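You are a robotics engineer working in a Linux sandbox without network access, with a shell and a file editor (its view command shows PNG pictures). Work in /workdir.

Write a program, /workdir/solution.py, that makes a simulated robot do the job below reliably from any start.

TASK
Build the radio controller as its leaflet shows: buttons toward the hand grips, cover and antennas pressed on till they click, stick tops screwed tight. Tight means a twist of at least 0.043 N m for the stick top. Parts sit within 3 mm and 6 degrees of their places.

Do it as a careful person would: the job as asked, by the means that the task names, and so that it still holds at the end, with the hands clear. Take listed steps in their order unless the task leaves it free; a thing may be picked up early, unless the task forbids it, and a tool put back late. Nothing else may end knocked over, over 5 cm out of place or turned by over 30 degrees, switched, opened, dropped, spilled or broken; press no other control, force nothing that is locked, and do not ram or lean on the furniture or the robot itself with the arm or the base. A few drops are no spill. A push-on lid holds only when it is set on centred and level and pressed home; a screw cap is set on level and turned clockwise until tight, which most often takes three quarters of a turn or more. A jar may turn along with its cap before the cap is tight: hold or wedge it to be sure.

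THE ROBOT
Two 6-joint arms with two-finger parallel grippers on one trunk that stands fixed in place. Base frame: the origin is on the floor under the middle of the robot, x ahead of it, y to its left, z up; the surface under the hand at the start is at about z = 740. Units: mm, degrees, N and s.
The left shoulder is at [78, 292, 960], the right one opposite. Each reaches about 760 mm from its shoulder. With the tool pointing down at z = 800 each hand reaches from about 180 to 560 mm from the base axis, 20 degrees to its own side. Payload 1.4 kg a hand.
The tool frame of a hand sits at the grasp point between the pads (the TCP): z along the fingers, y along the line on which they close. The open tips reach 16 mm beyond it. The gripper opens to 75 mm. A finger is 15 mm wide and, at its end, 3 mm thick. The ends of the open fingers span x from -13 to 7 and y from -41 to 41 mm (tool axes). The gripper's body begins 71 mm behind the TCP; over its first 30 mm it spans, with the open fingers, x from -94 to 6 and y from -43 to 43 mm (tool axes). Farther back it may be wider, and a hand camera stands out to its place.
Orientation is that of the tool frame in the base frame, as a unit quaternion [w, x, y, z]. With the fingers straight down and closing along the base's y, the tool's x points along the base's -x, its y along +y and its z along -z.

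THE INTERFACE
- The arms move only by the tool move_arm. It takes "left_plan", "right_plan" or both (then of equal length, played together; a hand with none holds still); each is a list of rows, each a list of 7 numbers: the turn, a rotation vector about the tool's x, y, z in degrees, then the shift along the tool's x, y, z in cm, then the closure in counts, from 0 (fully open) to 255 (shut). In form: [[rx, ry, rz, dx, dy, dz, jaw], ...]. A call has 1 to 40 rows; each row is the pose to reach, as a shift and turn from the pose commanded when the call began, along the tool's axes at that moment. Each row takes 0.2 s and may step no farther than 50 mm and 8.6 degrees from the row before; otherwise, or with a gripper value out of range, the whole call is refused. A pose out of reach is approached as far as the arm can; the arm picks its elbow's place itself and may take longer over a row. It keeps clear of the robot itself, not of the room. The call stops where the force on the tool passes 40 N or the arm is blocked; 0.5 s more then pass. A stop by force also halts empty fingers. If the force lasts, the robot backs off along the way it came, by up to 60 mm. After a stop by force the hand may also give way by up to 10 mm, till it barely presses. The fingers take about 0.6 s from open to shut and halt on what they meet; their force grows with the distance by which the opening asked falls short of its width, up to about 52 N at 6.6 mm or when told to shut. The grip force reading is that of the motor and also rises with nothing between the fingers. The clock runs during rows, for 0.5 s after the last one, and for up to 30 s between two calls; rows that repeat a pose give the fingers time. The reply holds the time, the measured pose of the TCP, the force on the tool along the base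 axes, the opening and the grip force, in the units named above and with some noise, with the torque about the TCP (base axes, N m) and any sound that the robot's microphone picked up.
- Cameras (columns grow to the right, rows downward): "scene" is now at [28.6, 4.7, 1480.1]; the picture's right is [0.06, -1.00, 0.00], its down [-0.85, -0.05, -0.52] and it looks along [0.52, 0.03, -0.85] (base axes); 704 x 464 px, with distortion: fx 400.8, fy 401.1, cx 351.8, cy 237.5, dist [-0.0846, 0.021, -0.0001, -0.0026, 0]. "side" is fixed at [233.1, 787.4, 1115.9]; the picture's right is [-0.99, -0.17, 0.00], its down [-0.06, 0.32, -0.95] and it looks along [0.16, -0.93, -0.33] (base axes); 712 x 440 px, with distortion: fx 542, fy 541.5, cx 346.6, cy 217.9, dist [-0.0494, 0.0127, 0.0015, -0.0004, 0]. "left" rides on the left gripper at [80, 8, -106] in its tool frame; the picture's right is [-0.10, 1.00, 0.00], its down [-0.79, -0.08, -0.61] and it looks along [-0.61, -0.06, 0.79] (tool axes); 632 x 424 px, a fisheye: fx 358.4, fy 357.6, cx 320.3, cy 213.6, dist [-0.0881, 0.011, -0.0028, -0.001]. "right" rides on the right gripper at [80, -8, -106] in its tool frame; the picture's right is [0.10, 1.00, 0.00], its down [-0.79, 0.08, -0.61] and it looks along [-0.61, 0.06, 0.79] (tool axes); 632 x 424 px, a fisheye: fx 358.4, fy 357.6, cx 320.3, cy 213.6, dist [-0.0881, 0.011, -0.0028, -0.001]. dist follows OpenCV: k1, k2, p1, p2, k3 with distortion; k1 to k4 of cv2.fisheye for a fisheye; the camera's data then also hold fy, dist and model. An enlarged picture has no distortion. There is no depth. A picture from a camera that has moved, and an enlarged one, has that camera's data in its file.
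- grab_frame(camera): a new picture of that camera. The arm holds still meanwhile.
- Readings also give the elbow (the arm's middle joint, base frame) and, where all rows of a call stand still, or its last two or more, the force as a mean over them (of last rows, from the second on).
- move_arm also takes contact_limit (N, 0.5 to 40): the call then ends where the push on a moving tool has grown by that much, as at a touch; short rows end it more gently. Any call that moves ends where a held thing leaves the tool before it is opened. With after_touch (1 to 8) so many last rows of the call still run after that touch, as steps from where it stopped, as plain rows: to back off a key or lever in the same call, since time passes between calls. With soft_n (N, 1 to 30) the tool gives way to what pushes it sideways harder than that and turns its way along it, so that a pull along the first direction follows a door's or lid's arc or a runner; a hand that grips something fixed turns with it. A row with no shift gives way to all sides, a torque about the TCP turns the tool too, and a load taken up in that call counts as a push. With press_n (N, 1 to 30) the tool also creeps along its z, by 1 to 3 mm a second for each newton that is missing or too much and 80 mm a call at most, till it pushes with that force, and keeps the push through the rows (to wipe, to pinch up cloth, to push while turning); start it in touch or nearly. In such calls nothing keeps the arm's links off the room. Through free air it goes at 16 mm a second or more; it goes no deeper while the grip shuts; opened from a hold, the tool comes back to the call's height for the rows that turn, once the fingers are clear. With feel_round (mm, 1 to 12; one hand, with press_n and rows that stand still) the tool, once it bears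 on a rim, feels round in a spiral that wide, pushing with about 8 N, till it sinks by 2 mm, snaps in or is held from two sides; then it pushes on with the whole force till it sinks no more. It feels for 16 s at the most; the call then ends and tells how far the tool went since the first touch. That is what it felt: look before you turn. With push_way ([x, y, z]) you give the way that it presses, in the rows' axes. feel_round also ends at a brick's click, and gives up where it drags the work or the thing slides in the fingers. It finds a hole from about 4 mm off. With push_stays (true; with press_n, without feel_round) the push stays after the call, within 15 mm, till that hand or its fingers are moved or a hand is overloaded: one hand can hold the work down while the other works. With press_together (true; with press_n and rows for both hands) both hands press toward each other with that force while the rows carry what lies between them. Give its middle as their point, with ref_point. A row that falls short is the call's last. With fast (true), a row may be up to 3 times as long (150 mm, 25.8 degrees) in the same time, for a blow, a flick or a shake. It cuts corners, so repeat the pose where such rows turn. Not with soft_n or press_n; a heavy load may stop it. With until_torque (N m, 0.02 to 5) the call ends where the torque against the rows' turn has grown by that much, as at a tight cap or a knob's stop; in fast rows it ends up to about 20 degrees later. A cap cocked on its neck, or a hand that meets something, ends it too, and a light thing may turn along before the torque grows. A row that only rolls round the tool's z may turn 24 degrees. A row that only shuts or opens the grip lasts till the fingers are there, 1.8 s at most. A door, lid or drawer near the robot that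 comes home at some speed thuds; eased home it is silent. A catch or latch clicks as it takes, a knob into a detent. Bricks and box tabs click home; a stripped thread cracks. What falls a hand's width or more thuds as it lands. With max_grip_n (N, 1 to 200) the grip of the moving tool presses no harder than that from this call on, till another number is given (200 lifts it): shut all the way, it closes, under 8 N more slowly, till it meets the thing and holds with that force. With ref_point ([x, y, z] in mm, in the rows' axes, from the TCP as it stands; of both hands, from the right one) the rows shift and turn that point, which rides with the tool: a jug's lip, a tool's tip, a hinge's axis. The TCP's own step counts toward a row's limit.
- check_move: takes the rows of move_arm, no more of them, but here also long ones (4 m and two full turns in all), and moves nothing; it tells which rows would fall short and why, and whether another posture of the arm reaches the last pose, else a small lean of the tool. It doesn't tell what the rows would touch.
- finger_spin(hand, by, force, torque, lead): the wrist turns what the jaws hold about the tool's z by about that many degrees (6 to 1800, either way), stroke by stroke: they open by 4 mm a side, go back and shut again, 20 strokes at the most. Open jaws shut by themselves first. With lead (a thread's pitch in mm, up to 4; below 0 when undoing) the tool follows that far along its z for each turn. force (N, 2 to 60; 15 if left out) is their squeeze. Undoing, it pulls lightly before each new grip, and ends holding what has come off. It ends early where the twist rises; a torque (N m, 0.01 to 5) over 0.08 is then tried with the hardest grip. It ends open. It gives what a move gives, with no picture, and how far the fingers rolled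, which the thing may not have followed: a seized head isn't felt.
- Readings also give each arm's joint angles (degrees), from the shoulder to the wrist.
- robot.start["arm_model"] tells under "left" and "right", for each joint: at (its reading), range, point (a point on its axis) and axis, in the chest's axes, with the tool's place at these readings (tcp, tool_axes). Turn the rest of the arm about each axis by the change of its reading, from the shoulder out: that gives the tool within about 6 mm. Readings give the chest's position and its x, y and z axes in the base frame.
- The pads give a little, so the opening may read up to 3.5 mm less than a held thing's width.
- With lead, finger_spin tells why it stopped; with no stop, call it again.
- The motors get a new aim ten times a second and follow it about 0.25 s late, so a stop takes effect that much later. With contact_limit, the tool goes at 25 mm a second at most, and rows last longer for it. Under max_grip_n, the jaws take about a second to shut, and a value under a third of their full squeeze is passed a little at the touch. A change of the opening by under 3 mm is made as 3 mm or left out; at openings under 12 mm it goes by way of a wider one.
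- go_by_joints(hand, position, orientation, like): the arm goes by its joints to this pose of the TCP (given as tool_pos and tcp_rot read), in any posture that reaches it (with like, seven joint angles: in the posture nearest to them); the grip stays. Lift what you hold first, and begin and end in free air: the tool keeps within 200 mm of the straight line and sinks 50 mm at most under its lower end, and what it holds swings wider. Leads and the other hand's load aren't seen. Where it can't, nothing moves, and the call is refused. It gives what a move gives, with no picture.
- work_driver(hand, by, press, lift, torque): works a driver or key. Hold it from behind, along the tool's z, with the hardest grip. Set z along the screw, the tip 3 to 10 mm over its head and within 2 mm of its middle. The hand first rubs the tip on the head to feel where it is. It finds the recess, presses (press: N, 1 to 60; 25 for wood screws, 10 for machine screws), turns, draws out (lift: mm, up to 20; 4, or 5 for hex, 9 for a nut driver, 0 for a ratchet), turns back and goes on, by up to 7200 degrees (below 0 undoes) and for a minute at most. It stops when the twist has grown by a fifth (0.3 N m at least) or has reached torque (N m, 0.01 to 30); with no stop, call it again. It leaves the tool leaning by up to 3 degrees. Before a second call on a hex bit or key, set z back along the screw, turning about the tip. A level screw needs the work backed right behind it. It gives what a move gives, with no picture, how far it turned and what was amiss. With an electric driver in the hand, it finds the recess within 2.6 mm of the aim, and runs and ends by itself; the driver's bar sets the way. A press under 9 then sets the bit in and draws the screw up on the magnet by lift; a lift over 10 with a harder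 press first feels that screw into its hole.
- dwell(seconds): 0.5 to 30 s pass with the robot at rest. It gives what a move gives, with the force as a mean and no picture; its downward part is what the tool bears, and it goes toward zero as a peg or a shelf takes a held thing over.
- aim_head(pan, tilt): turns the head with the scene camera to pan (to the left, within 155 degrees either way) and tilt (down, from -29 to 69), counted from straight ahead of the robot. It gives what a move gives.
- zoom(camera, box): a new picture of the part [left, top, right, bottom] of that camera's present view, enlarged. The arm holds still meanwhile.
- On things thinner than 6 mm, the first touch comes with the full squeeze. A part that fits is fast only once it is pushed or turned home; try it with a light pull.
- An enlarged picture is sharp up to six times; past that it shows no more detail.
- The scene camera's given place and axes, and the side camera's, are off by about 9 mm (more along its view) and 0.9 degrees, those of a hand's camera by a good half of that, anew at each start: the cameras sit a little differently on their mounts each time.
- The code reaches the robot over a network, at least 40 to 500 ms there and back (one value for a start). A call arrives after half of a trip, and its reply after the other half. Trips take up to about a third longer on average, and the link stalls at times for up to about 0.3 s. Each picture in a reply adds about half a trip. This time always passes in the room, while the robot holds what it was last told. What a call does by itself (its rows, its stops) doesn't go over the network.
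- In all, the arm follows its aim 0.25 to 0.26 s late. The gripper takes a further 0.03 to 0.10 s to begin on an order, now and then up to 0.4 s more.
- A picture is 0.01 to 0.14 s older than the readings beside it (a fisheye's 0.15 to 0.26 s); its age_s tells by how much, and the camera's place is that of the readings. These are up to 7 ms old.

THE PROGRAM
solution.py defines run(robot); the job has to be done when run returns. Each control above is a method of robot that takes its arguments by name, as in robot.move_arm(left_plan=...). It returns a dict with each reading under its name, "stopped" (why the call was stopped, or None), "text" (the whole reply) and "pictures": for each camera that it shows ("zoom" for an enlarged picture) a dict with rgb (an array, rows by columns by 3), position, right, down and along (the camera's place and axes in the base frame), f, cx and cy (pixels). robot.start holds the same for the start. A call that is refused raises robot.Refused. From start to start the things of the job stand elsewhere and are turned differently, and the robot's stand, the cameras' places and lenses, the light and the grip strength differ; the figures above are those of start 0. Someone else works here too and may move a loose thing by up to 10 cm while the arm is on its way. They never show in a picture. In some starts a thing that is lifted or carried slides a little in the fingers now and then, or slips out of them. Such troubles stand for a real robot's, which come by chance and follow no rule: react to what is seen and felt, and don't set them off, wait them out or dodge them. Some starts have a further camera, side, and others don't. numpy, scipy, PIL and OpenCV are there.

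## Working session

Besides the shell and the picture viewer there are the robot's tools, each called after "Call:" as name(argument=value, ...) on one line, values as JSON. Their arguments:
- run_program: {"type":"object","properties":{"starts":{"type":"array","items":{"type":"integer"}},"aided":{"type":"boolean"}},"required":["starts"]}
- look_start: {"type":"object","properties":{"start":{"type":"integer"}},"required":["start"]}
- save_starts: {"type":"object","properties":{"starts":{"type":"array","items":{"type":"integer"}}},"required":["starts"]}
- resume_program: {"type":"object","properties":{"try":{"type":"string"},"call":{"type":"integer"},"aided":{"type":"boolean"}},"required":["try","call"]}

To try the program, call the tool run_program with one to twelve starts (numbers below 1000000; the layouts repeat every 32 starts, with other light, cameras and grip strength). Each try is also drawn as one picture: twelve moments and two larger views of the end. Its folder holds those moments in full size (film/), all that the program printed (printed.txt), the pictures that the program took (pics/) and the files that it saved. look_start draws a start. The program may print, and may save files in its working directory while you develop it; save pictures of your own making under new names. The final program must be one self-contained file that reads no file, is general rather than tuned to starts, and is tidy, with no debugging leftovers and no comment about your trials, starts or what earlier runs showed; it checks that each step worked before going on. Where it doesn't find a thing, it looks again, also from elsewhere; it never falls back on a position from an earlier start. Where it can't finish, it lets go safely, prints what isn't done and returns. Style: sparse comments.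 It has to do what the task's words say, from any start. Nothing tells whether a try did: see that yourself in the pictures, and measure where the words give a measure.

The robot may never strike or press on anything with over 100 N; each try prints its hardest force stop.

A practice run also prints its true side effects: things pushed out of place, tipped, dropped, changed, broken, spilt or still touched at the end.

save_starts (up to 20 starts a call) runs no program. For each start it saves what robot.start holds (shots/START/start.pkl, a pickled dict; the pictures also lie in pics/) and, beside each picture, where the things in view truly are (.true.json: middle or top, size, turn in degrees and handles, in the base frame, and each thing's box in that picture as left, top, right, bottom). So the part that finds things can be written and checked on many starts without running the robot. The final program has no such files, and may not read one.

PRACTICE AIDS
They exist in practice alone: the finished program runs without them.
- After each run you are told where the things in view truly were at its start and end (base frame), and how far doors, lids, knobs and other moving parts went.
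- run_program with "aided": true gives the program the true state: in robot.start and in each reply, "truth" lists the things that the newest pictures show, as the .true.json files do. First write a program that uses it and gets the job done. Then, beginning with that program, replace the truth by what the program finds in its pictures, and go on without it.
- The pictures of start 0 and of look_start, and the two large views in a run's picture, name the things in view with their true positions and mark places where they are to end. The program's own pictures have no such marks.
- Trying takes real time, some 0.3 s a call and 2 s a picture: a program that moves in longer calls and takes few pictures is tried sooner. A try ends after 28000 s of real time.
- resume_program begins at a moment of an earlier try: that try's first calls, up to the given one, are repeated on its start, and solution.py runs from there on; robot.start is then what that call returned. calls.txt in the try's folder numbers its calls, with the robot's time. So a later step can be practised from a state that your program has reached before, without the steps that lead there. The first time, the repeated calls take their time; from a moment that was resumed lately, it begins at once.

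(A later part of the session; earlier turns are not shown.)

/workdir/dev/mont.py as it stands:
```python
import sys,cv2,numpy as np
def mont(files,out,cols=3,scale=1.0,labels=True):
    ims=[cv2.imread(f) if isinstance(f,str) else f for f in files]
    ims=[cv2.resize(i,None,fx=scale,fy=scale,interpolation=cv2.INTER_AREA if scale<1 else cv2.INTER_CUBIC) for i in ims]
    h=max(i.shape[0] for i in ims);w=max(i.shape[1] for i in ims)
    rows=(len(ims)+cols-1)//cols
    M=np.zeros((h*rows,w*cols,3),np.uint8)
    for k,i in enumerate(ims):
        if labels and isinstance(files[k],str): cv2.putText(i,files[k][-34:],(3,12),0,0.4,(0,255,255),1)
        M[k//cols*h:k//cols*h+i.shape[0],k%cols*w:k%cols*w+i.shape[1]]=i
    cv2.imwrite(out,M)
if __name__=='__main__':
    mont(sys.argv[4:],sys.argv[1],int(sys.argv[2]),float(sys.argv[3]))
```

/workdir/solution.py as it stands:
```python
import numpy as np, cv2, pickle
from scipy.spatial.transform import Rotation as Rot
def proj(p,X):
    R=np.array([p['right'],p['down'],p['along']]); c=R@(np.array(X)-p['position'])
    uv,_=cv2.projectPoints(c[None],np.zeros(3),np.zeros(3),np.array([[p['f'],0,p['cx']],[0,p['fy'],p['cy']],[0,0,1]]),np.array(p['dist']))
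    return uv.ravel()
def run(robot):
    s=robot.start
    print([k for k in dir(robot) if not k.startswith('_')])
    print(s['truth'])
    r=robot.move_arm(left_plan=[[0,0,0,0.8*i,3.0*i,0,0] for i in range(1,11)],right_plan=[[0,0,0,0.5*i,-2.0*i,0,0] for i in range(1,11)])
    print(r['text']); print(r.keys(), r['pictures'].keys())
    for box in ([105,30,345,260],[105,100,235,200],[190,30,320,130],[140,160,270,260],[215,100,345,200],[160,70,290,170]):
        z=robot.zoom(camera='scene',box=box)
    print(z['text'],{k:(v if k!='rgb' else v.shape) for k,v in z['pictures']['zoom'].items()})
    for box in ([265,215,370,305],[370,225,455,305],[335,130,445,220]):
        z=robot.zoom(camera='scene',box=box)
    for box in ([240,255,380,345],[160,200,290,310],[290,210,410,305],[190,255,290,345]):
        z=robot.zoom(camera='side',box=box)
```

View /workdir/view/m0.png

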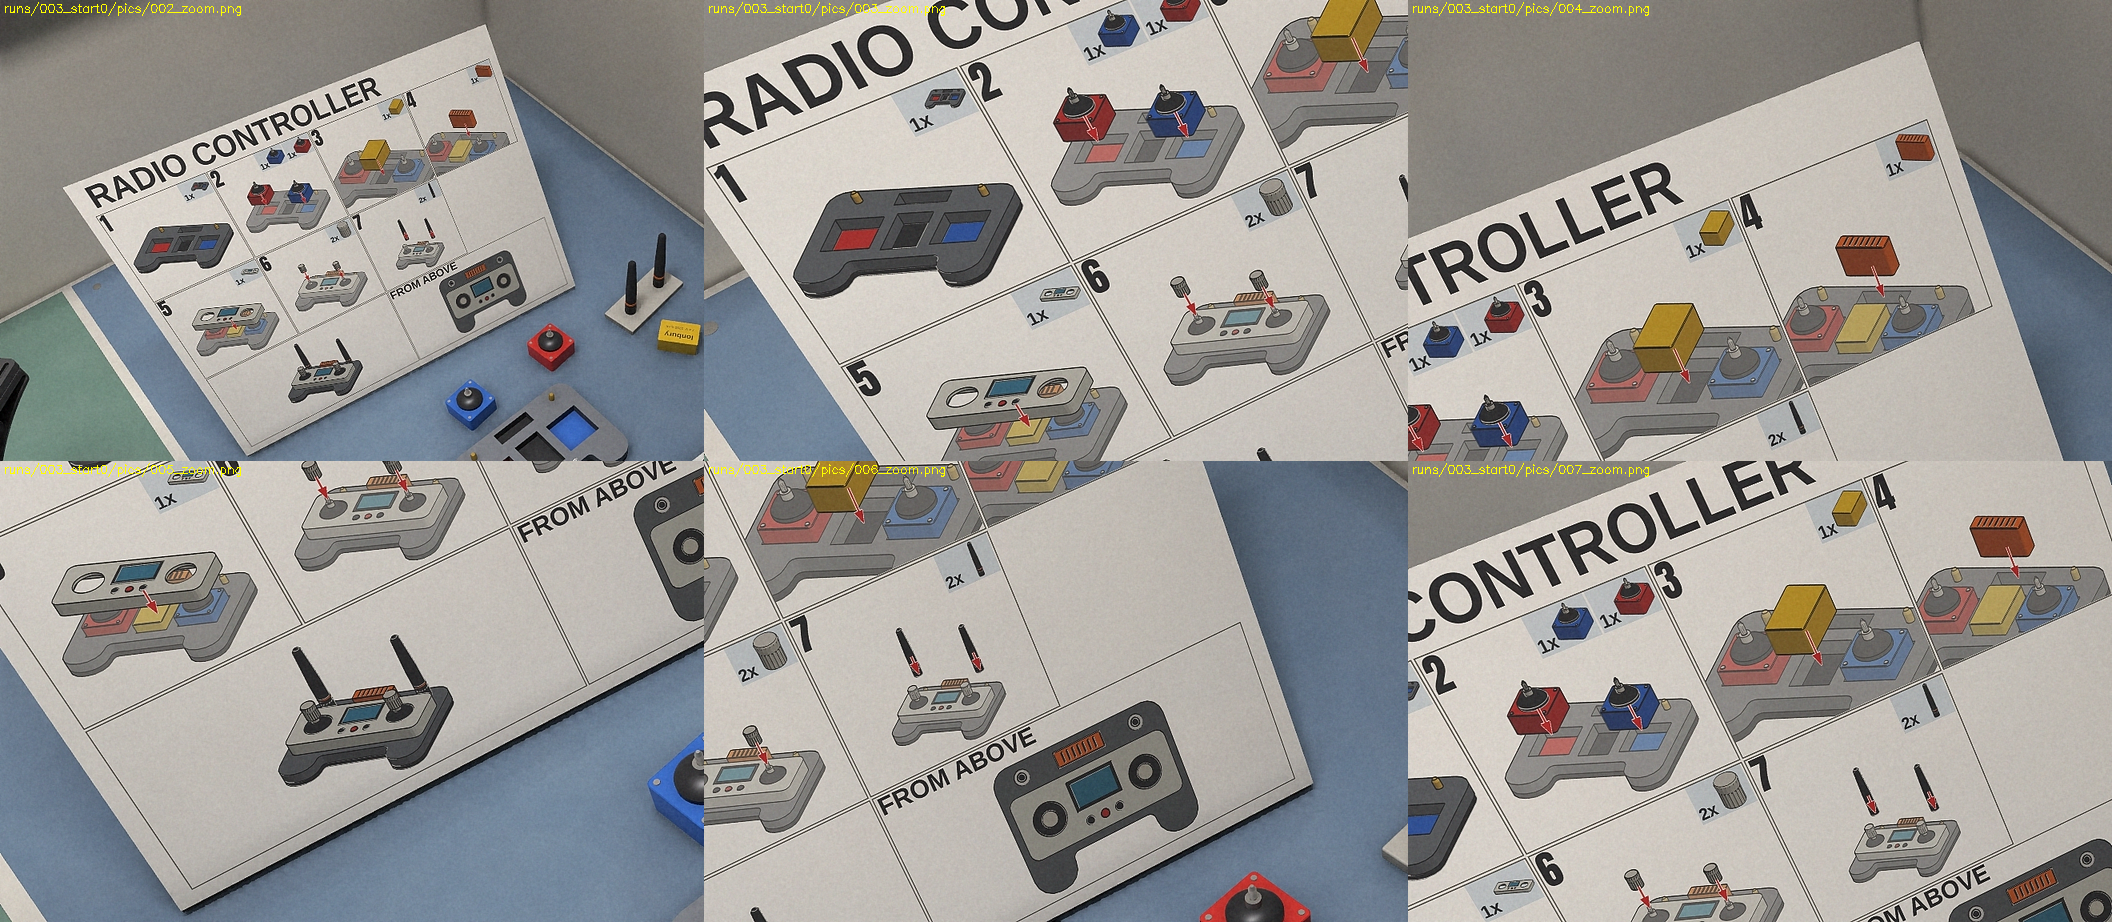

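View /workdir/view/m1.png

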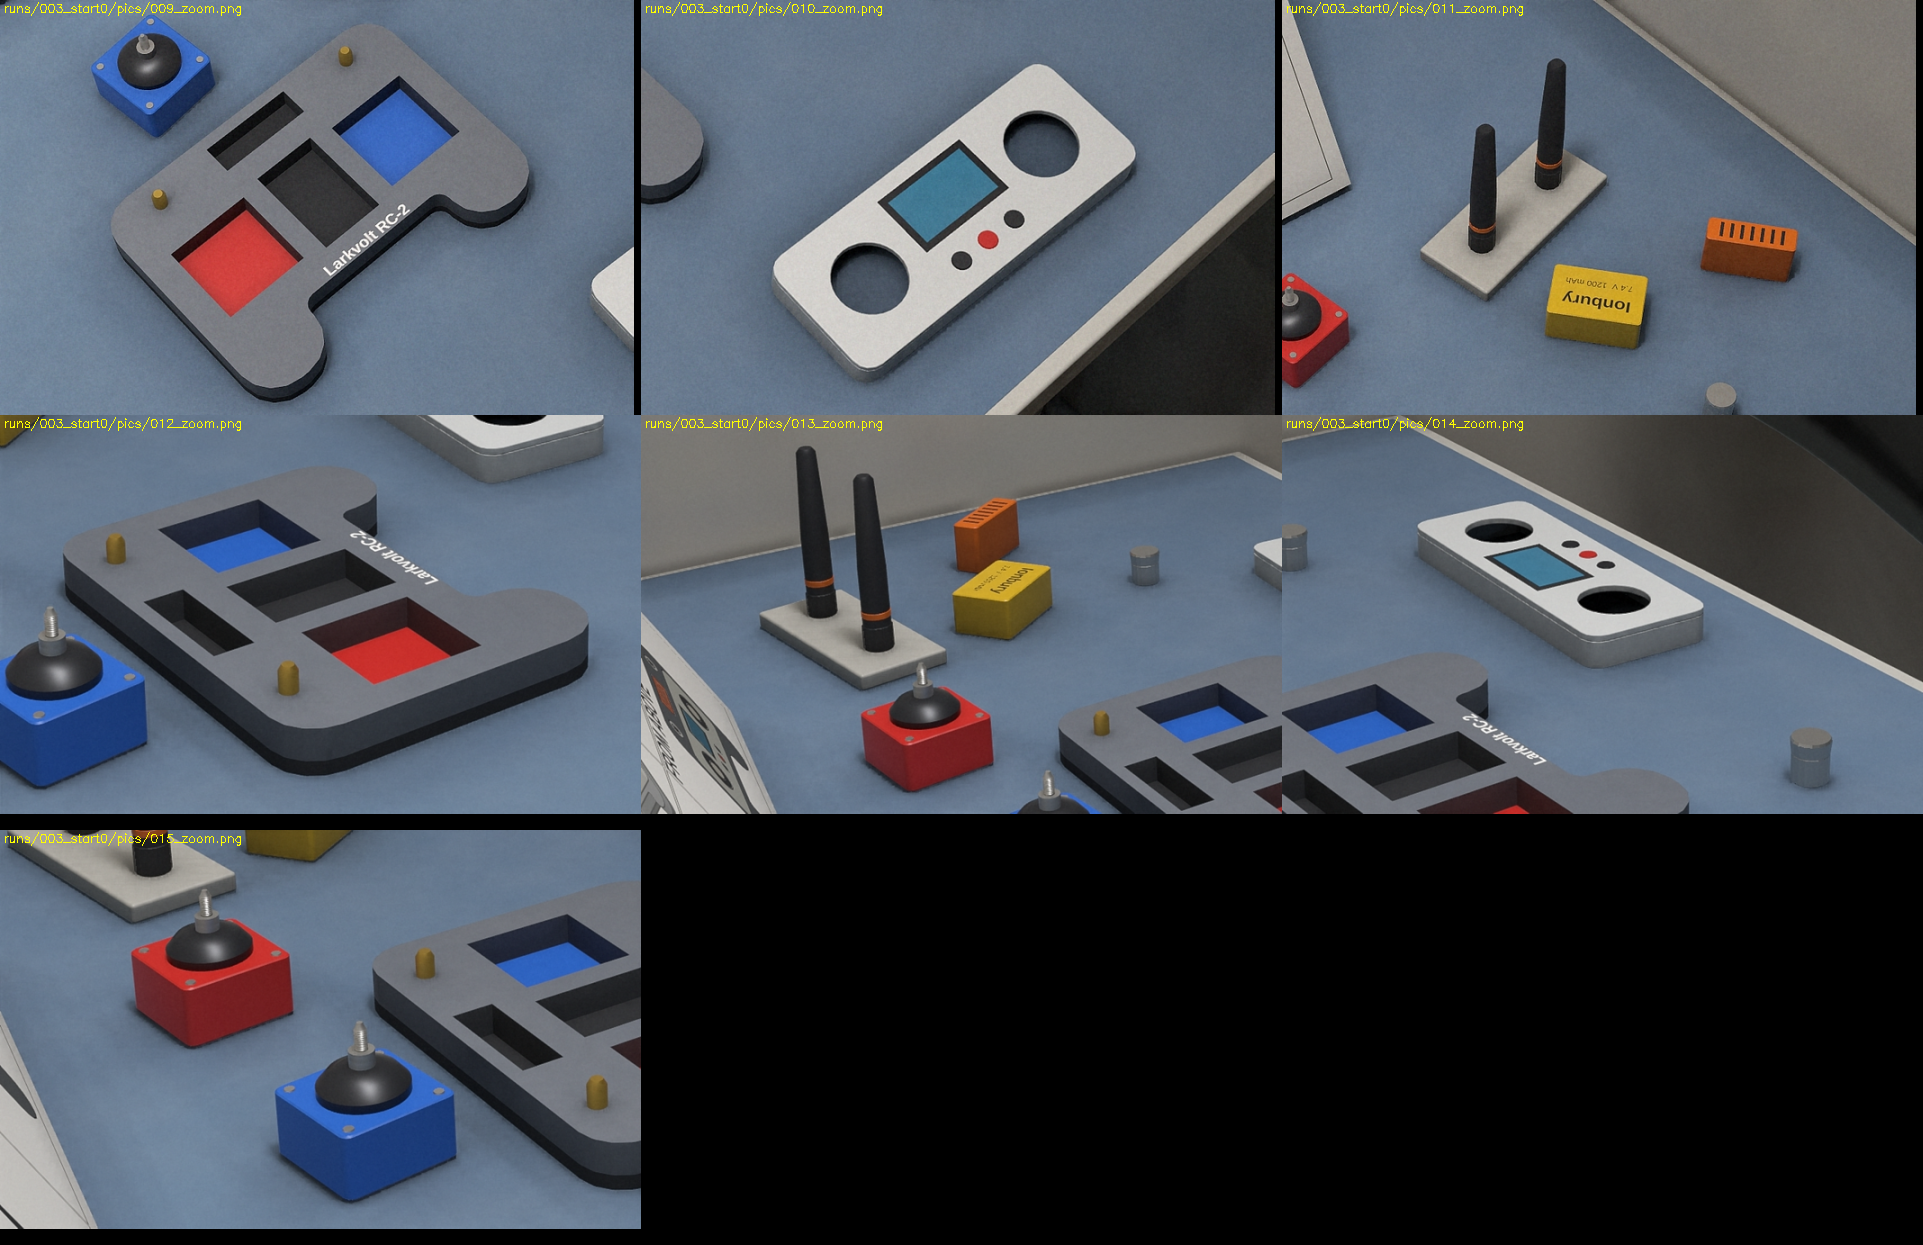

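View /workdir/runs/003_start0/film.png

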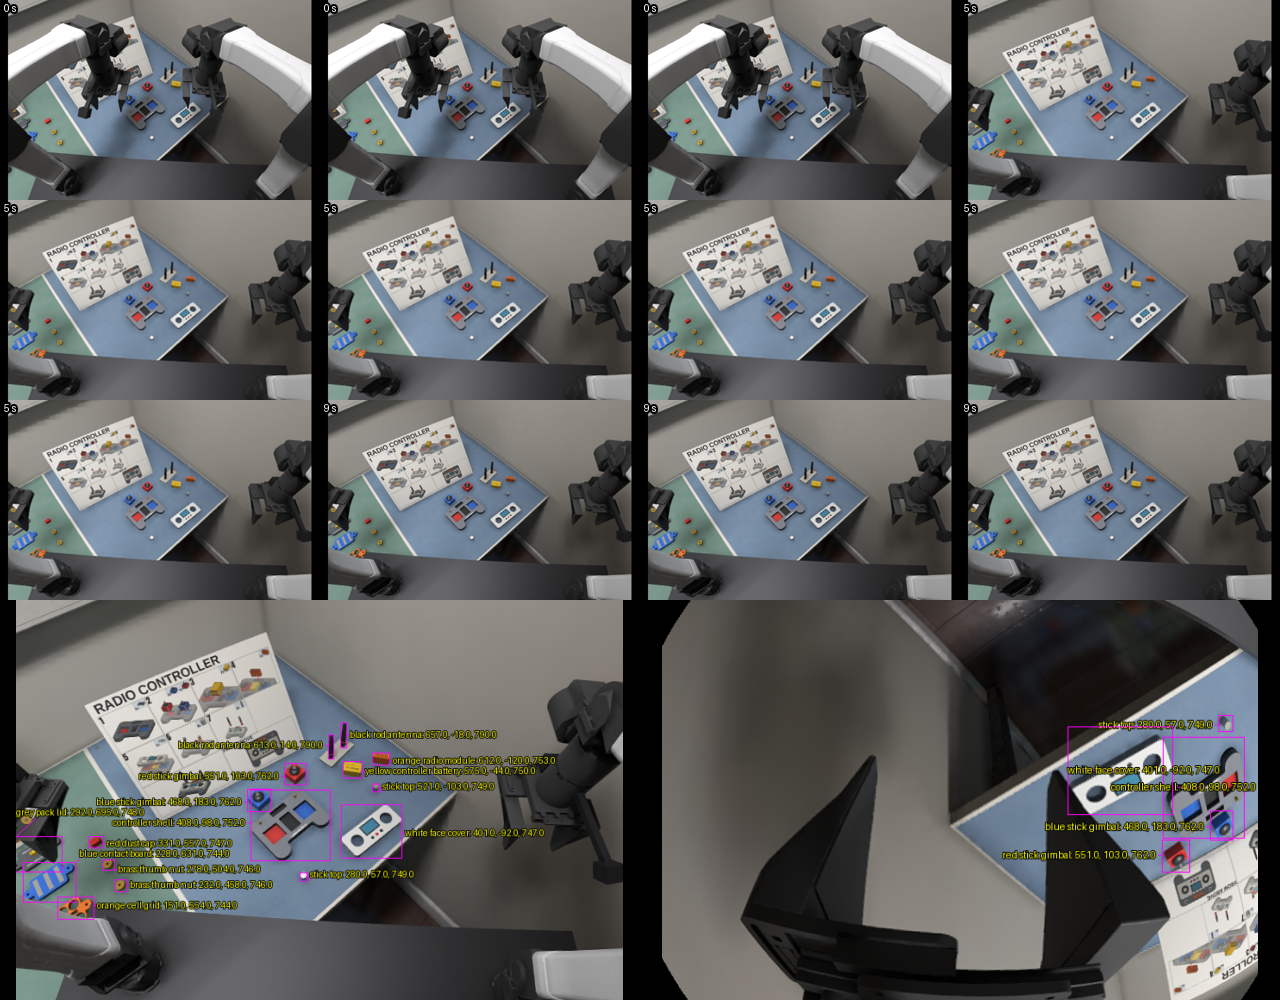

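```bash
cd /workdir; cat > dev/common.py <<'E'
import json,glob,pickle,numpy as np
ab={'controller shell':'SH','red stick gimbal':'R','blue stick gimbal':'B','yellow controller battery':'Y','orange radio module':'O','stick top':'t','white face cover':'C','black rod antenna':'a','antenna peg strip':'P','radio controller leaflet':'L'}
def truth(s):
    T={}
    for f in glob.glob(f'/workdir/shots/{s}/pics/*.true.json'):
        for t in json.load(open(f))['things']:
            T[(t['name'],tuple(t['centre']))]=t
    return list(T.values())
def start(s): return pickle.load(open(f'/workdir/shots/{s}/start.pkl','rb'))
E
cd dev; python3 - <<'E'
from common import *
for s in range(32):
    o=''
    for n,a in ab.items():
        if a in 'PL': continue
        for t in truth(s):
            if t['name']==n:
                c=np.array(t['centre'][:2]); l=np.linalg.norm(c-[60,300]); r=np.linalg.norm(c-[60,-300])
                o+=f" {a}:{l:.0f}/{r:.0f}"+('!' if min(l,r)>620 else '')
    print(s,o)
from scipy.spatial.transform import Rotation as Rot
np.set_printoptions(precision=3,suppress=True)
for s in (0,5):
  for h in ('left','right'):
    m=start(s)['arm_model'][h]
    P=np.array(m['point']);A=np.array(m['axis']);q=np.radians(m['at']);tcp=np.array(m['tcp']);ax=np.array(m['tool_axes'])
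    q0=np.radians([0,0,0,90,90,90,0])
    for i in range(7):
        R=Rot.from_rotvec(A[i]*(q0[i]-q[i])).as_matrix()
        P[i+1:]=(P[i+1:]-P[i])@R.T+P[i];A[i+1:]=A[i+1:]@R.T;tcp=R@(tcp-P[i])+P[i];ax=ax@R.T
    print(h,P.tolist().__len__(),np.round(P,1).tolist(),np.round(A,3).tolist(),tcp,np.round(ax,3).tolist())
for s in range(0,32,3):
    st=start(s); print(s,st['left_tool_pos'],st['left_tcp_rot'],st['right_tool_pos'],st['right_tcp_rot'],st.get('head pan, tilt'))
E
```

```text
0  SH:402/529 R:529/635 B:424/632 Y:619/575 O:694/581 t:612/501 t:328/419 C:520/399 a:623/636! a:676/660!
1  SH:508/325 R:344/436 B:315/377 Y:623/181 O:709/200 t:616/390 t:367/302 C:493/212 a:682/327 a:719/312
2  SH:361/543 R:211/446 B:155/543 Y:544/402 O:574/658 t:474/454 t:561/491 C:352/400 a:506/577 a:558/585
3  SH:322/472 R:183/625 B:369/629 Y:634/544 O:495/397 t:561/479 t:478/628 C:634/426 a:498/515 a:552/527
4  SH:358/548 R:188/527 B:186/673 Y:606/664 O:561/498 t:577/464 t:506/405 C:294/403 a:528/559 a:582/579
5  SH:462/526 R:241/599 B:338/639 Y:282/507 O:770/593 t:738/664! t:405/363 C:656/491 a:613/604 a:663/613
6  SH:443/584 R:244/660 B:266/550 Y:614/531 O:587/437 t:321/598 t:736/596 C:434/440 a:577/625 a:617/616
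7  SH:502/543 R:382/577 B:275/508 Y:620/485 O:783/701! t:707/683! t:697/457 C:459/376 a:640/580 a:695/611
8  SH:780/383 R:554/317 B:516/454 Y:759/271 O:960/507 t:668/175 t:1023/518 C:766/219 a:876/373 a:925/405
9  SH:366/640 R:186/650 B:233/626 Y:551/539 O:599/627 t:622/778! t:184/549 C:352/491 a:486/623 a:539/639
10  SH:449/532 R:302/525 B:332/607 Y:593/567 O:642/457 t:486/639 t:538/377 C:319/418 a:630/659! a:681/675!
11  SH:395/585 R:253/682 B:244/498 Y:510/580 O:428/684 t:626/598 t:498/418 C:368/438 a:598/651 a:651/670!
12  SH:500/553 R:317/713 B:340/626 Y:710/710! O:714/506 t:384/408 t:492/428 C:693/557 a:670/646! a:722/667!
13  SH:673/304 R:510/246 B:504/373 Y:430/327 O:762/212 t:853/282 t:944/395 C:632/156 a:822/295 a:875/335
14  SH:512/539 R:281/495 B:356/528 Y:359/467 O:752/622! t:580/409 t:608/453 C:457/385 a:641/588 a:689/593
15  SH:387/519 R:304/693 B:245/573 Y:586/414 O:621/684! t:542/589 t:661/530 C:408/371 a:542/510 a:589/504
16  SH:374/556 R:291/810 B:172/625 Y:523/610 O:554/401 t:199/567 t:631/449 C:347/406 a:500/518 a:541/498
17  SH:396/595 R:349/724 B:152/589 Y:607/449 O:546/662 t:235/495 t:283/458 C:422/429 a:528/574 a:566/556
18  SH:466/572 R:350/732 B:312/574 Y:501/377 O:699/648! t:621/557 t:720/484 C:319/388 a:622/508 a:669/506
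19  SH:388/602 R:171/606 B:336/721 Y:565/444 O:554/507 t:687/508 t:678/704! C:362/433 a:543/575 a:597/600
20  SH:442/522 R:295/396 B:272/531 Y:628/466 O:587/638 t:717/513 t:735/717! C:414/381 a:568/509 a:619/546
21  SH:371/560 R:193/486 B:177/658 Y:537/497 O:566/405 t:634/595 t:655/486 C:438/376 a:495/556 a:548/566
22  SH:370/567 R:196/551 B:529/614 Y:601/508 O:656/622! t:523/492 t:644/653! C:320/431 a:518/550 a:571/558
23  SH:626/376 R:496/406 B:400/409 Y:881/418 O:650/198 t:789/300 t:710/225 C:542/242 a:742/332 a:794/354
24  SH:447/573 R:311/606 B:229/643 Y:424/688 O:678/575 t:584/430 t:375/465 C:534/474 a:608/674 a:662/705!
25  SH:385/540 R:240/551 B:201/650 Y:644/438 O:530/432 t:522/539 t:581/463 C:398/372 a:563/647 a:603/638
26  SH:397/599 R:167/599 B:667/704! Y:597/496 O:541/475 t:273/480 t:670/513 C:414/482 a:589/613 a:641/631!
27  SH:539/560 R:389/569 B:305/600 Y:675/501 O:374/399 t:705/605 t:727/489 C:535/408 a:734/678! a:788/715!
28  SH:528/328 R:434/535 B:387/387 Y:758/192 O:704/408 t:716/176 t:588/209 C:443/241 a:655/197 a:708/217
29  SH:503/544 R:386/639 B:325/657 Y:608/452 O:684/531 t:761/596 t:729/463 C:450/392 a:685/677! a:728/680!
30  SH:464/506 R:250/598 B:458/650 Y:632/492 O:697/428 t:709/689! t:315/480 C:491/406 a:594/623 a:647/640!
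31  SH:630/429 R:424/347 B:468/513 Y:678/238 O:564/186 t:399/301 t:839/398 C:573/279 a:734/385 a:761/364
left 7 [[60.0, 300.0, -40.9], [80.0, 299.9, 0.0], [80.0, 299.9, 0.0], [79.9, 300.0, 264.0], [325.0, 300.0, 324.1], [364.5, 300.0, 250.1], [324.9, 300.0, 214.8]] [[0.0, 0.0, -1.0], [0.0, 1.0, 0.0], [0.0, 0.0, 0.0], [0.0, 1.0, 0.0], [0.0, 1.0, 0.0], [1.0, 0.0, 0.0], [0.0, -0.0, 1.0]] [280.989 299.981  83.665] [[-1.0, 0.0, 0.0], [0.0, 1.0, 0.0], [-0.0, 0.0, -1.0]]
right 7 [[60.0, -300.0, -40.9], [80.0, -300.0, 0.0], [80.0, -300.0, 0.0], [80.0, -300.0, 264.0], [325.0, -300.0, 323.9], [364.5, -300.0, 250.0], [324.9, -300.0, 214.6]] [[0.0, 0.0, 1.0], [-0.0, 1.0, 0.0], [0.0, 0.0, 0.0], [-0.0, 1.0, -0.0], [-0.0, 1.0, -0.0], [-1.0, -0.0, 0.0], [-0.0, -0.0, -1.0]] [ 281.006 -299.932   83.724] [[-1.0, 0.0, 0.0], [0.0, 1.0, -0.0], [-0.0, -0.0, -1.0]]
left 7 [[60.0, 300.0, -40.9], [80.0, 299.9, 0.0], [80.0, 299.9, 0.0], [80.0, 299.9, 264.0], [325.0, 300.0, 324.0], [364.5, 299.9, 250.0], [325.0, 300.0, 214.7]] [[0.0, 0.0, -1.0], [0.0, 1.0, 0.0], [0.0, 0.0, 0.0], [0.0, 1.0, 0.0], [0.0, 1.0, 0.0], [1.0, -0.0, -0.0], [0.0, -0.0, 1.0]] [280.939 299.986  83.646] [[-1.0, 0.0, 0.0], [0.0, 1.0, 0.0], [-0.0, 0.0, -1.0]]
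right 7 [[60.0, -300.0, -40.9], [80.0, -299.9, 0.0], [80.0, -299.9, 0.0], [80.0, -300.0, 264.0], [325.0, -299.9, 324.0], [364.5, -299.9, 250.0], [325.0, -300.0, 214.7]] [[0.0, 0.0, 1.0], [-0.0, 1.0, 0.0], [0.0, 0.0, 0.0], [-0.0, 1.0, 0.0], [-0.0, 1.0, 0.0], [-1.0, -0.0, 0.0], [-0.0, 0.0, -1.0]] [ 280.995 -299.993   83.747] [[-1.0, -0.0, 0.0], [-0.0, 1.0, 0.0], [-0.0, 0.0, -1.0]]
0 [282.4, 178.6, 1002.3] [0.001, 0.0, 1.0, -0.003] [313.6, -111.9, 991.0] [-0.002, -0.002, 1.0, 0.001] [3.6, 58.7]
3 [334.7, 209.2, 962.5] [0.002, 0.0, 1.0, -0.004] [261.3, -76.9, 1001.6] [-0.001, -0.003, 1.0, 0.003] None
6 [285.7, 173.9, 989.9] [0.001, 0.0, 1.0, 0.003] [306.2, -130.3, 962.1] [-0.002, -0.003, 1.0, 0.002] None
9 [296.2, 308.7, 962.3] [0.002, 0.004, 1.0, 0.004] [273.0, -1.6, 961.5] [0.001, -0.002, 1.0, -0.001] [13.1, 60.9]
12 [355.9, 169.4, 957.6] [0.0, 0.0, 1.0, -0.004] [263.3, -457.6, 1000.3] [0.002, 0.001, 1.0, -0.007] None
15 [283.1, 177.6, 1011.0] [0.002, 0.002, 1.0, 0.001] [265.9, -64.4, 1013.4] [0.002, -0.001, 1.0, -0.001] None
18 [308.3, 125.4, 962.2] [-0.001, 0.002, 1.0, -0.002] [305.4, -128.4, 962.3] [-0.006, -0.002, 1.0, 0.0] None
21 [312.5, 241.9, 956.6] [0.001, 0.0, 1.0, 0.002] [266.5, -53.6, 957.6] [-0.002, -0.002, 1.0, -0.005] None
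24 [337.4, 258.8, 956.7] [-0.001, 0.001, 1.0, -0.003] [269.4, -38.1, 981.8] [-0.001, -0.003, 1.0, 0.003] None
27 [314.8, 107.6, 990.2] [-0.002, 0.002, 1.0, -0.004] [312.0, -117.8, 962.4] [0.001, -0.001, 1.0, 0.004] None
30 [339.6, 201.3, 957.6] [0.002, 0.0, 1.0, -0.003] [316.6, -102.7, 957.3] [-0.001, -0.002, 1.0, 0.003] None
```

Call:
save_starts(starts=[32,33,34,35,39,40,52,59,61,64,1000,1001,5002])

```text
shots/32: start.pkl, pics/000_scene.true.json, pics/000_right.true.json, pics/000_left.true.json, pics/000_side.true.json
shots/33: start.pkl, pics/000_scene.true.json, pics/000_right.true.json, pics/000_left.true.json, pics/000_side.true.json
shots/34: start.pkl, pics/000_scene.true.json, pics/000_right.true.json, pics/000_left.true.json, pics/000_side.true.json
shots/35: start.pkl, pics/000_scene.true.json, pics/000_right.true.json, pics/000_left.true.json, pics/000_side.true.json
shots/39: start.pkl, pics/000_scene.true.json, pics/000_right.true.json, pics/000_left.true.json, pics/000_side.true.json
shots/40: start.pkl, pics/000_scene.true.json, pics/000_right.true.json, pics/000_left.true.json, pics/000_side.true.json
shots/52: start.pkl, pics/000_scene.true.json, pics/000_right.true.json, pics/000_left.true.json, pics/000_side.true.json
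shots/59: start.pkl, pics/000_scene.true.json, pics/000_right.true.json, pics/000_left.true.json, pics/000_side.true.json
shots/61: start.pkl, pics/000_scene.true.json, pics/000_right.true.json, pics/000_left.true.json, pics/000_side.true.json
shots/64: start.pkl, pics/000_scene.true.json, pics/000_right.true.json, pics/000_left.true.json, pics/000_side.true.json
shots/1000: start.pkl, pics/000_scene.true.json, pics/000_right.true.json, pics/000_left.true.json, pics/000_side.true.json
shots/1001: start.pkl, pics/000_scene.true.json, pics/000_right.true.json, pics/000_left.true.json, pics/000_side.true.json
shots/5002: start.pkl, pics/000_scene.true.json, pics/000_right.true.json, pics/000_left.true.json, pics/000_side.true.json
```

```bash
cd /workdir/dev; python3 - <<'E'
from common import *
for s in (0,32,64,1,33,7,39,8,40,1000,20,52,27,59,9,1001,10,5002):
    st=start(s);p=st['pictures']
    o=''.join(f" {ab[t['name']]}({t['centre'][0]:.0f},{t['centre'][1]:.0f})" for t in truth(s) if ab.get(t['name']) in('SH','R','O'))
    print(s,o,p['scene']['position'],p['scene']['f'],p['scene']['rgb'].shape[:2],p['side']['position'],p['left']['f'],p['left']['cx'],p['left']['rgb'].shape[:2],st['left_tool_pos'])
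E
cd ..; python3 dev/mont.py view/m0.png 3 1 $(for i in 1 9 16 22 28 31; do echo shots/$i/pics/000_left.png; done)
```

```text
0  SH(408,98) R(551,103) O(612,-120) [  28.6    4.7 1480.1] 400.8 (464, 704) [ 233.1  787.4 1115.9] 358.4 320.3 (424, 632) [282.4, 178.6, 1002.3]
32  SH(408,98) R(551,103) O(612,-119) [-304.9  186.9 1330.3] 581.8 (464, 704) [-1078.4   308.6  1405.9] 358.4 320.3 (424, 632) [285.2, 175.6, 1003.9]
64  SH(408,98) R(551,103) O(612,-120) [-206.1  309.  1404.6] 581.8 (464, 704) [-1621.6  1054.2  2338. ] 358.4 320.3 (424, 632) [354.3, 227.2, 956.4]
1  SH(335,-127) R(306,60) O(241,-385) [ 744.3   58.1 1471.9] 508.9 (464, 704) [ -23.1  196.7 1975.9] 358.4 320.3 (424, 632) [273.2, -11.7, 958.0]
33  SH(335,-127) R(307,60) O(240,-385) [ 726.1 -214.2 1527. ] 504.6 (464, 704) [ -78.6 -136.8 2021. ] 358.4 320.3 (424, 632) [270.9, -24.3, 958.1]
7  SH(487,36) R(414,156) O(732,-102) [-364.1  249.5 1394. ] 526.9 (464, 704) [-123.1  745.9 1057.9] 358.4 320.3 (424, 632) [269.4, 450.4, 991.9]
39  SH(487,36) R(414,156) O(732,-102) [-490.4  -94.7 1632.2] 581.8 (464, 704) [ 366.2  678.3 1231.6] 358.4 320.3 (424, 632) [310.7, 125.3, 962.1]
8  SH(433,-385) R(350,-172) O(499,-554) [ 750.4   -2.2 1539. ] 494.1 (464, 704) [ -93.6  298.5 1088.4] 358.4 320.3 (424, 632) [270.8, -39.0, 963.6]
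40  SH(433,-385) R(350,-172) O(499,-554) [ 819.7  135.5 1378.2] 548.2 (464, 704) [ 113.3 -407.8 1688.7] 358.4 320.3 (424, 632) [268.9, -45.3, 963.8]
1000  SH(433,-385) R(350,-172) O(499,-554) [ 810.   198.8 1328.7] 549.1 (464, 704) [ 130.2 -422.2 1697.1] 358.4 320.3 (424, 632) [271.5, -25.3, 963.6]
20  SH(434,64) R(229,58) O(592,52) [-111.7  215.5 1464.8] 524.5 (464, 704) [ 239.8 -252.1 1657.6] 358.4 320.3 (424, 632) [336.2, 208.2, 962.1]
52  SH(434,64) R(229,57) O(592,52) [-173.9  116.7 1426.5] 553.7 (464, 704) [ 141.7  735.8 1040.4] 358.4 320.3 (424, 632) [364.1, 235.4, 962.0]
27  SH(520,20) R(416,144) O(304,16) [ 907.7  213.1 1504.5] 504.1 (464, 704) [-337.7  111.7 1200.8] 358.4 320.3 (424, 632) [314.8, 107.6, 990.2]
59  SH(520,20) R(416,144) O(304,16) [ 381.3  623.  1362.7] 490.1 (464, 704) [-315.9  183.2 1204.2] 358.4 320.3 (424, 632) [255.8, 91.7, 1007.5]
9  SH(419,230) R(245,323) O(594,28) [  24.    16.2 1477.3] 354.2 (464, 704) [ 239.8  897.6 1159.8] 358.4 320.3 (424, 632) [296.2, 308.7, 962.3]
1001  SH(419,230) R(245,323) O(594,28) [ 829.9  432.4 1520. ] 477.3 (464, 704) [ 351.7  -68.4 1715. ] 358.4 320.3 (424, 632) [248.5, 307.3, 992.0]
10  SH(444,68) R(324,154) O(498,-170) [ 842.2  213.8 1551.4] 464.4 (464, 704) [-2086.9  -154.   1839.2] 358.4 320.3 (424, 632) [294.0, 158.6, 1025.1]
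5002  SH(444,68) R(324,153) O(498,-171) [ 365.3  640.7 1375.6] 514.2 (464, 704) [-327.3  179.  1199. ] 358.4 320.3 (424, 632) [305.8, 135.0, 993.2]
```

View /workdir/view/m0.png

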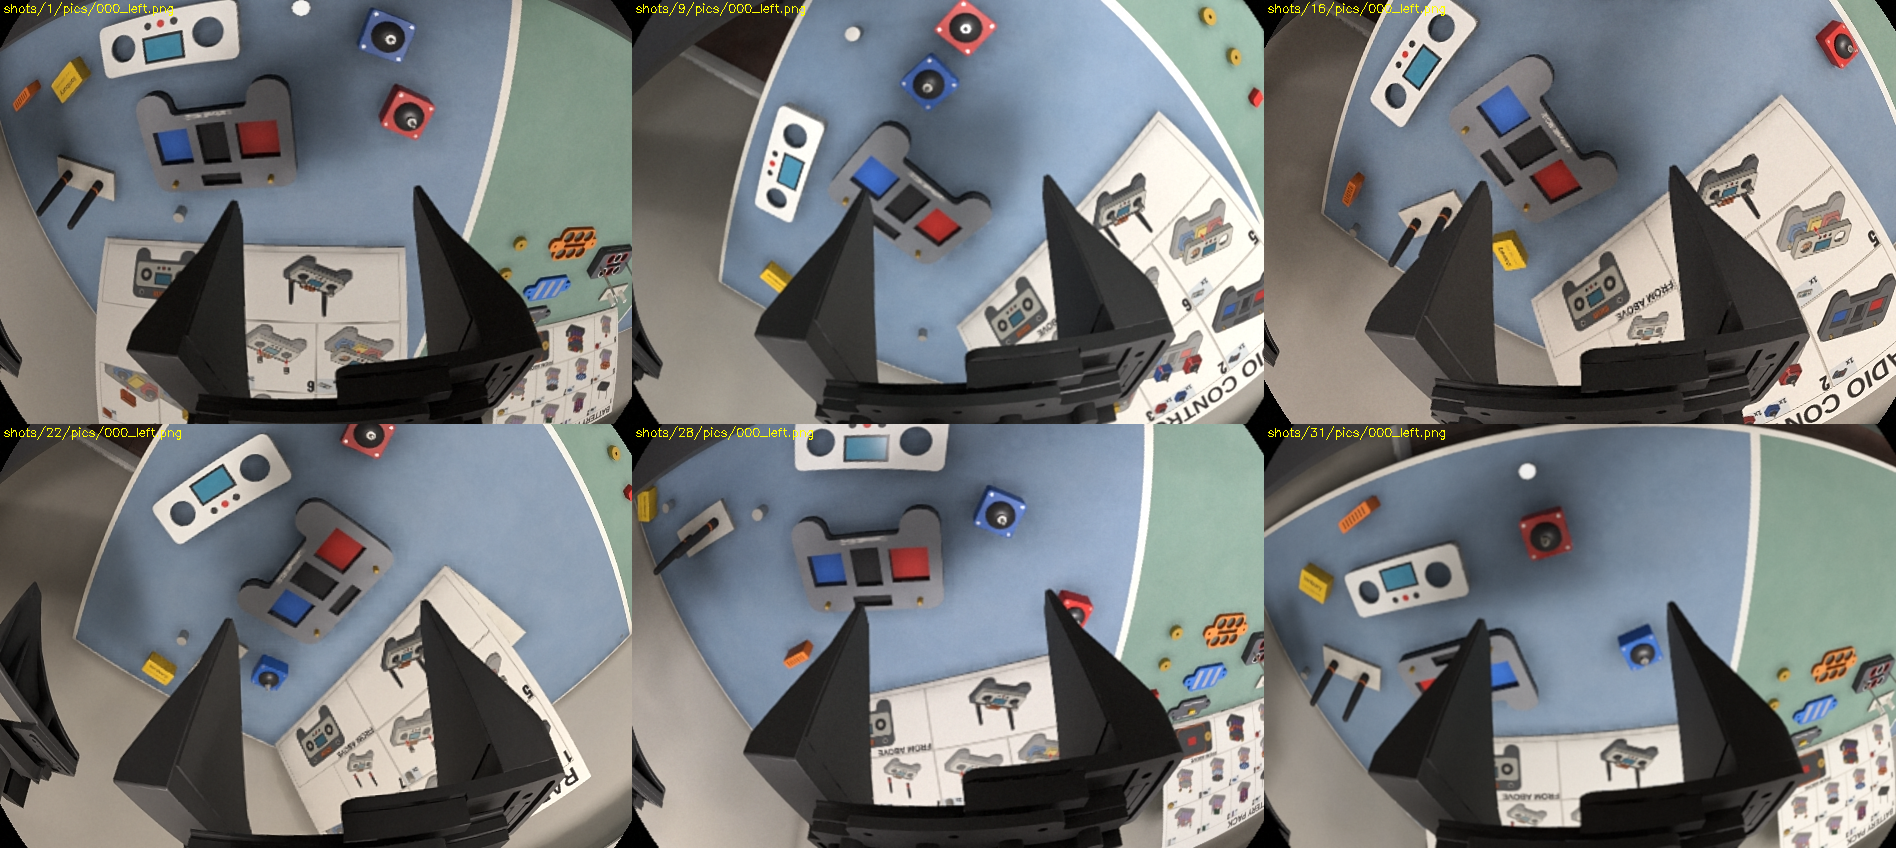

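```bash
mkdir -p /workdir/dev/src; cd /workdir/dev; cat > src/a_head.py <<'E'
import itertools

import cv2
import numpy as np
from scipy import ndimage
from scipy.optimize import least_squares
from scipy.spatial.transform import Rotation

HANDS = ('left', 'right')
TABLE = 740.0
UP = np.array([0.0, 0.0, 1.0])


# ---------------------------------------------------------------- geometry

def turn(vec):
    return cv2.Rodrigues(np.radians(np.asarray(vec, float)))[0]


def turn_of(R):
    return Rotation.from_matrix(R[:3, :3]).as_rotvec(degrees=True)


def frame(p=(0, 0, 0), R=None):
    T = np.eye(4)
    T[:3, 3] = p
    if R is not None:
        T[:3, :3] = R
    return T


def flat(x, y, yaw=0.0, z=TABLE):
    return frame((x, y, z), turn((0, 0, yaw)))


def inv(T):
    return frame(-T[:3, :3].T @ T[:3, 3], T[:3, :3].T)


def apply(T, pts):
    return np.asarray(pts, float) @ T[:3, :3].T + T[:3, 3]


def raised(T, dz):
    return frame((0, 0, dz)) @ T


def yaw_of(T):
    return np.degrees(np.arctan2(T[1, 0] - T[0, 1], T[0, 0] + T[1, 1]))


def lean_of(T):
    return np.degrees(np.arccos(np.clip(T[2, 2], -1, 1)))


def norm(v):
    return np.linalg.norm(v, axis=-1)


def unit(v):
    return v / np.maximum(norm(v), 1e-9)[..., None]


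def gap_between(A, B):
    return norm(A[:3, 3] - B[:3, 3]), norm(turn_of(inv(A) @ B))


def blend(A, B, s):
    return frame(A[:3, 3] + s * (B[:3, 3] - A[:3, 3]), A[:3, :3] @ turn(s * turn_of(inv(A) @ B)))


def tool_down(p, heading, tilt=0.0):
    """Tool pose whose camera looks toward `heading`, with the fingers leaning that way by `tilt`."""
    return frame(p, turn((0, 0, heading)) @ turn((0, 180 - tilt, 0)))


# -------------------------------------------------------------- kinematics

BASE = {'left': np.array([60.0, 300.0, 960.0]), 'right': np.array([60.0, -300.0, 960.0])}
WRIST_TO_TCP = np.array([44.0, 0.0, 166.3])
FLIP = np.diag([-1.0, 1.0, -1.0])
UPPER, FORE, FORE_BEND, WRIST = 264.0, np.hypot(245, 60), np.degrees(np.arctan2(60, 245)), 74.0
JOINT_LOW = np.array([-148.0, -88, -76, -178, -88, -118])
JOINT_HIGH = np.array([148.0, 118, 85, -2, 88, 118])


def joints_from_reading(hand, q):
    s = -1 if hand == 'left' else 1
    return np.array([s * q[0], q[1], q[3] - 90, q[4] - 90, -s * (q[5] - 90), -s * q[6]])


def joints_to_reading(hand, a):
    s = -1 if hand == 'left' else 1
    return [float(v) for v in (s * a[0], a[1], 0, a[2] + 90, a[3] + 90, 90 - s * a[4], -s * a[5])]


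def chain(hand, a):
    """Frames of the six joints and of the tool."""
    steps = ((BASE[hand], (0, 0, a[0])), ((20, 0, 0), (0, a[1], 0)), ((0, 0, UPPER), (0, a[2], 0)),
             ((245, 0, 60), (0, a[3], 0)), ((0, 0, -WRIST), (a[4], 0, 0)), ((0, 0, 0), (0, 0, a[5])))
    T, out = np.eye(4), []
    for p, r in steps:
        T = T @ frame(p, turn(r))
        out.append(T)
    return out + [T @ frame(FLIP @ WRIST_TO_TCP, FLIP)]


def solve_arm(hand, T):
    """Joint angles for a tool pose, and how much reach is to spare in mm."""
    w = T[:3, 3] - T[:3, :3] @ WRIST_TO_TCP - BASE[hand]
    a0 = np.degrees(np.arctan2(w[1], w[0]))
    M = turn((0, 0, -a0)) @ T[:3, :3] @ FLIP
    pitch = np.arctan2(M[0, 2], M[2, 2])
    r, z = np.hypot(w[0], w[1]) - 20 + WRIST * np.sin(pitch), w[2] + WRIST * np.cos(pitch)
    span = np.hypot(r, z)
    d = np.clip(span, 20, UPPER + FORE - 1e-6)
    a1 = np.degrees(np.arctan2(r, z) - np.arccos((UPPER ** 2 + d * d - FORE ** 2) / (2 * UPPER * d)))
    a2 = 90 + FORE_BEND - np.degrees(np.arccos((UPPER ** 2 + FORE ** 2 - d * d) / (2 * UPPER * FORE)))
    a = [a0, a1, a2, np.degrees(pitch) - a1 - a2, -np.degrees(np.arcsin(np.clip(M[1, 2], -1, 1))),
         np.degrees(np.arctan2(M[1, 0], M[1, 1]))]
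    return np.array(a), UPPER + FORE - span
E
cat > src/x_exp.py <<'E'

import pickle, time
np.set_printoptions(precision=2,suppress=True,linewidth=160)
def pose_of(r,h):
    q=r[h+'_tcp_rot']; return frame(r[h+'_tool_pos'],Rotation.from_quat([q[1],q[2],q[3],q[0]]).as_matrix())
class X:
    def __init__(s,robot):
        s.robot=robot; s.r=robot.start; s.cmd={h:pose_of(s.r,h) for h in HANDS}; s.jaw={h:0 for h in HANDS}; s.log=[]
        s.T={}
        for t in robot.start.get('truth',[]): s.T.setdefault(t['name'],[]).append(t)
    def gj(s,h,T):
        q=Rotation.from_matrix(T[:3,:3]).as_quat()
        s.r=s.robot.go_by_joints(hand=h,position=T[:3,3].tolist(),orientation=[q[3],q[0],q[1],q[2]]); s.cmd[h]=T; return s.r
    def rows(s,h,T,step=40,ang=8,hold=0):
        d,a=gap_between(s.cmd[h],T); n=int(max(1,np.ceil(d/step),np.ceil(a/ang)))
        rows=[]
        for i in range(1,n+1):
            D=inv(s.cmd[h])@blend(s.cmd[h],T,i/n); rows.append([*map(float,turn_of(D)),*map(float,D[:3,3]/10),s.jaw[h]])
        return rows+[rows[-1]]*hold
    def go(s,h,T,step=40,ang=8,jaw=None,hold=0,**k):
        if jaw is not None: s.jaw[h]=jaw
        s.r=s.robot.move_arm(**{h+'_plan':s.rows(h,T,step,ang,hold)},**k); s.cmd[h]=T
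        if s.r['stopped']: print('STOP',s.r['stopped'])
        return s.r
    def err(s,h):
        M=pose_of(s.r,h); return np.r_[M[:3,3]-s.cmd[h][:3,3],turn_of(M@inv(s.cmd[h]))]
    def pic(s,cam,box=None,tag=''):
        z=s.robot.grab_frame(camera=cam) if box is None else s.robot.zoom(camera=cam,box=[int(b) for b in box])
        p=z['pictures'][cam if box is None else 'zoom']
        s.log.append(dict(cam=cam,box=box,p=p,r={k:v for k,v in s.r.items() if k!='pictures'},cmd=dict(s.cmd),tag=tag,truth=z.get('truth')))
        return z
    def save(s): pickle.dump(s.log,open('log.pkl','wb'))
E
cat > e1.py <<'E'
def run(robot):
    x=X(robot); sh=np.array(x.T['controller shell'][0]['centre'])
    x.gj('left',tool_down((250,330,980),0))
    h='right'
    r=x.gj(h,tool_down(sh+[0,0,90],20)); print(r['text'],x.err(h))
    z=x.pic(h); print(z['text'],z.keys())
    z=x.pic(h,[0,0,632,424]); print(z['text'],{k:v for k,v in z['pictures']['zoom'].items() if k!='rgb'})
    T0=x.cmd[h]
    for ax in range(3):
        for d in [1,2,3,4,5,6,7,8,7,6,5,4,3,2,1,0,-1,-2]:
            v=np.zeros(3);v[ax]=d
            x.go(h,frame(v)@T0); e=x.err(h); print(ax,d,e[:3]+v,e[3:],x.r[h+'_force'],x.r[h+'_joint angles'],x.r['t'])
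    for i in range(3):
        x.r=robot.dwell(seconds=1); print(x.err(h))
    for (dx,dy,dz,hd,tl) in [(0,0,90,20,0),(0,0,90,70,0),(0,0,90,110,0),(0,0,90,20,0),(0,0,90,-30,0),(0,0,90,-70,0),(0,0,90,20,0),(0,0,60,20,0),(-30,-10,60,20,20),(-40,-20,40,20,35),(0,0,90,20,0),(60,30,90,20,0),(60,30,90,20,-20)]:
        T=tool_down(sh+[dx,dy,dz],hd,tl)@frame((dz*.45,0,0)); x.go(h,T); print(x.err(h),solve_arm(h,pose_of(x.r,h))[0]-joints_from_reading(h,x.r[h+'_joint angles']))
        x.pic(h,[80,0,552,316])
    x.gj(h,tool_down((280,-330,980),0))
    h='left'
    x.gj(h,tool_down(sh+[-20,40,100],-50,10))
    for (dx,dy,dz,hd,tl) in [(0,0,90,-50,5),(0,0,90,0,0),(0,0,90,40,0),(0,0,90,-50,5),(0,0,90,-90,0),(-10,30,60,-50,20),(-20,40,40,-50,35)]:
        T=tool_down(sh+[dx,dy,dz],hd,tl)@frame((dz*.45,0,0)); x.go(h,T); print(x.err(h),solve_arm(h,pose_of(x.r,h))[0]-joints_from_reading(h,x.r[h+'_joint angles']))
        x.pic(h,[80,0,552,316])
    x.save()
E
cat src/a_head.py src/x_exp.py e1.py > ../solution.py
```

```text
(no output)
```

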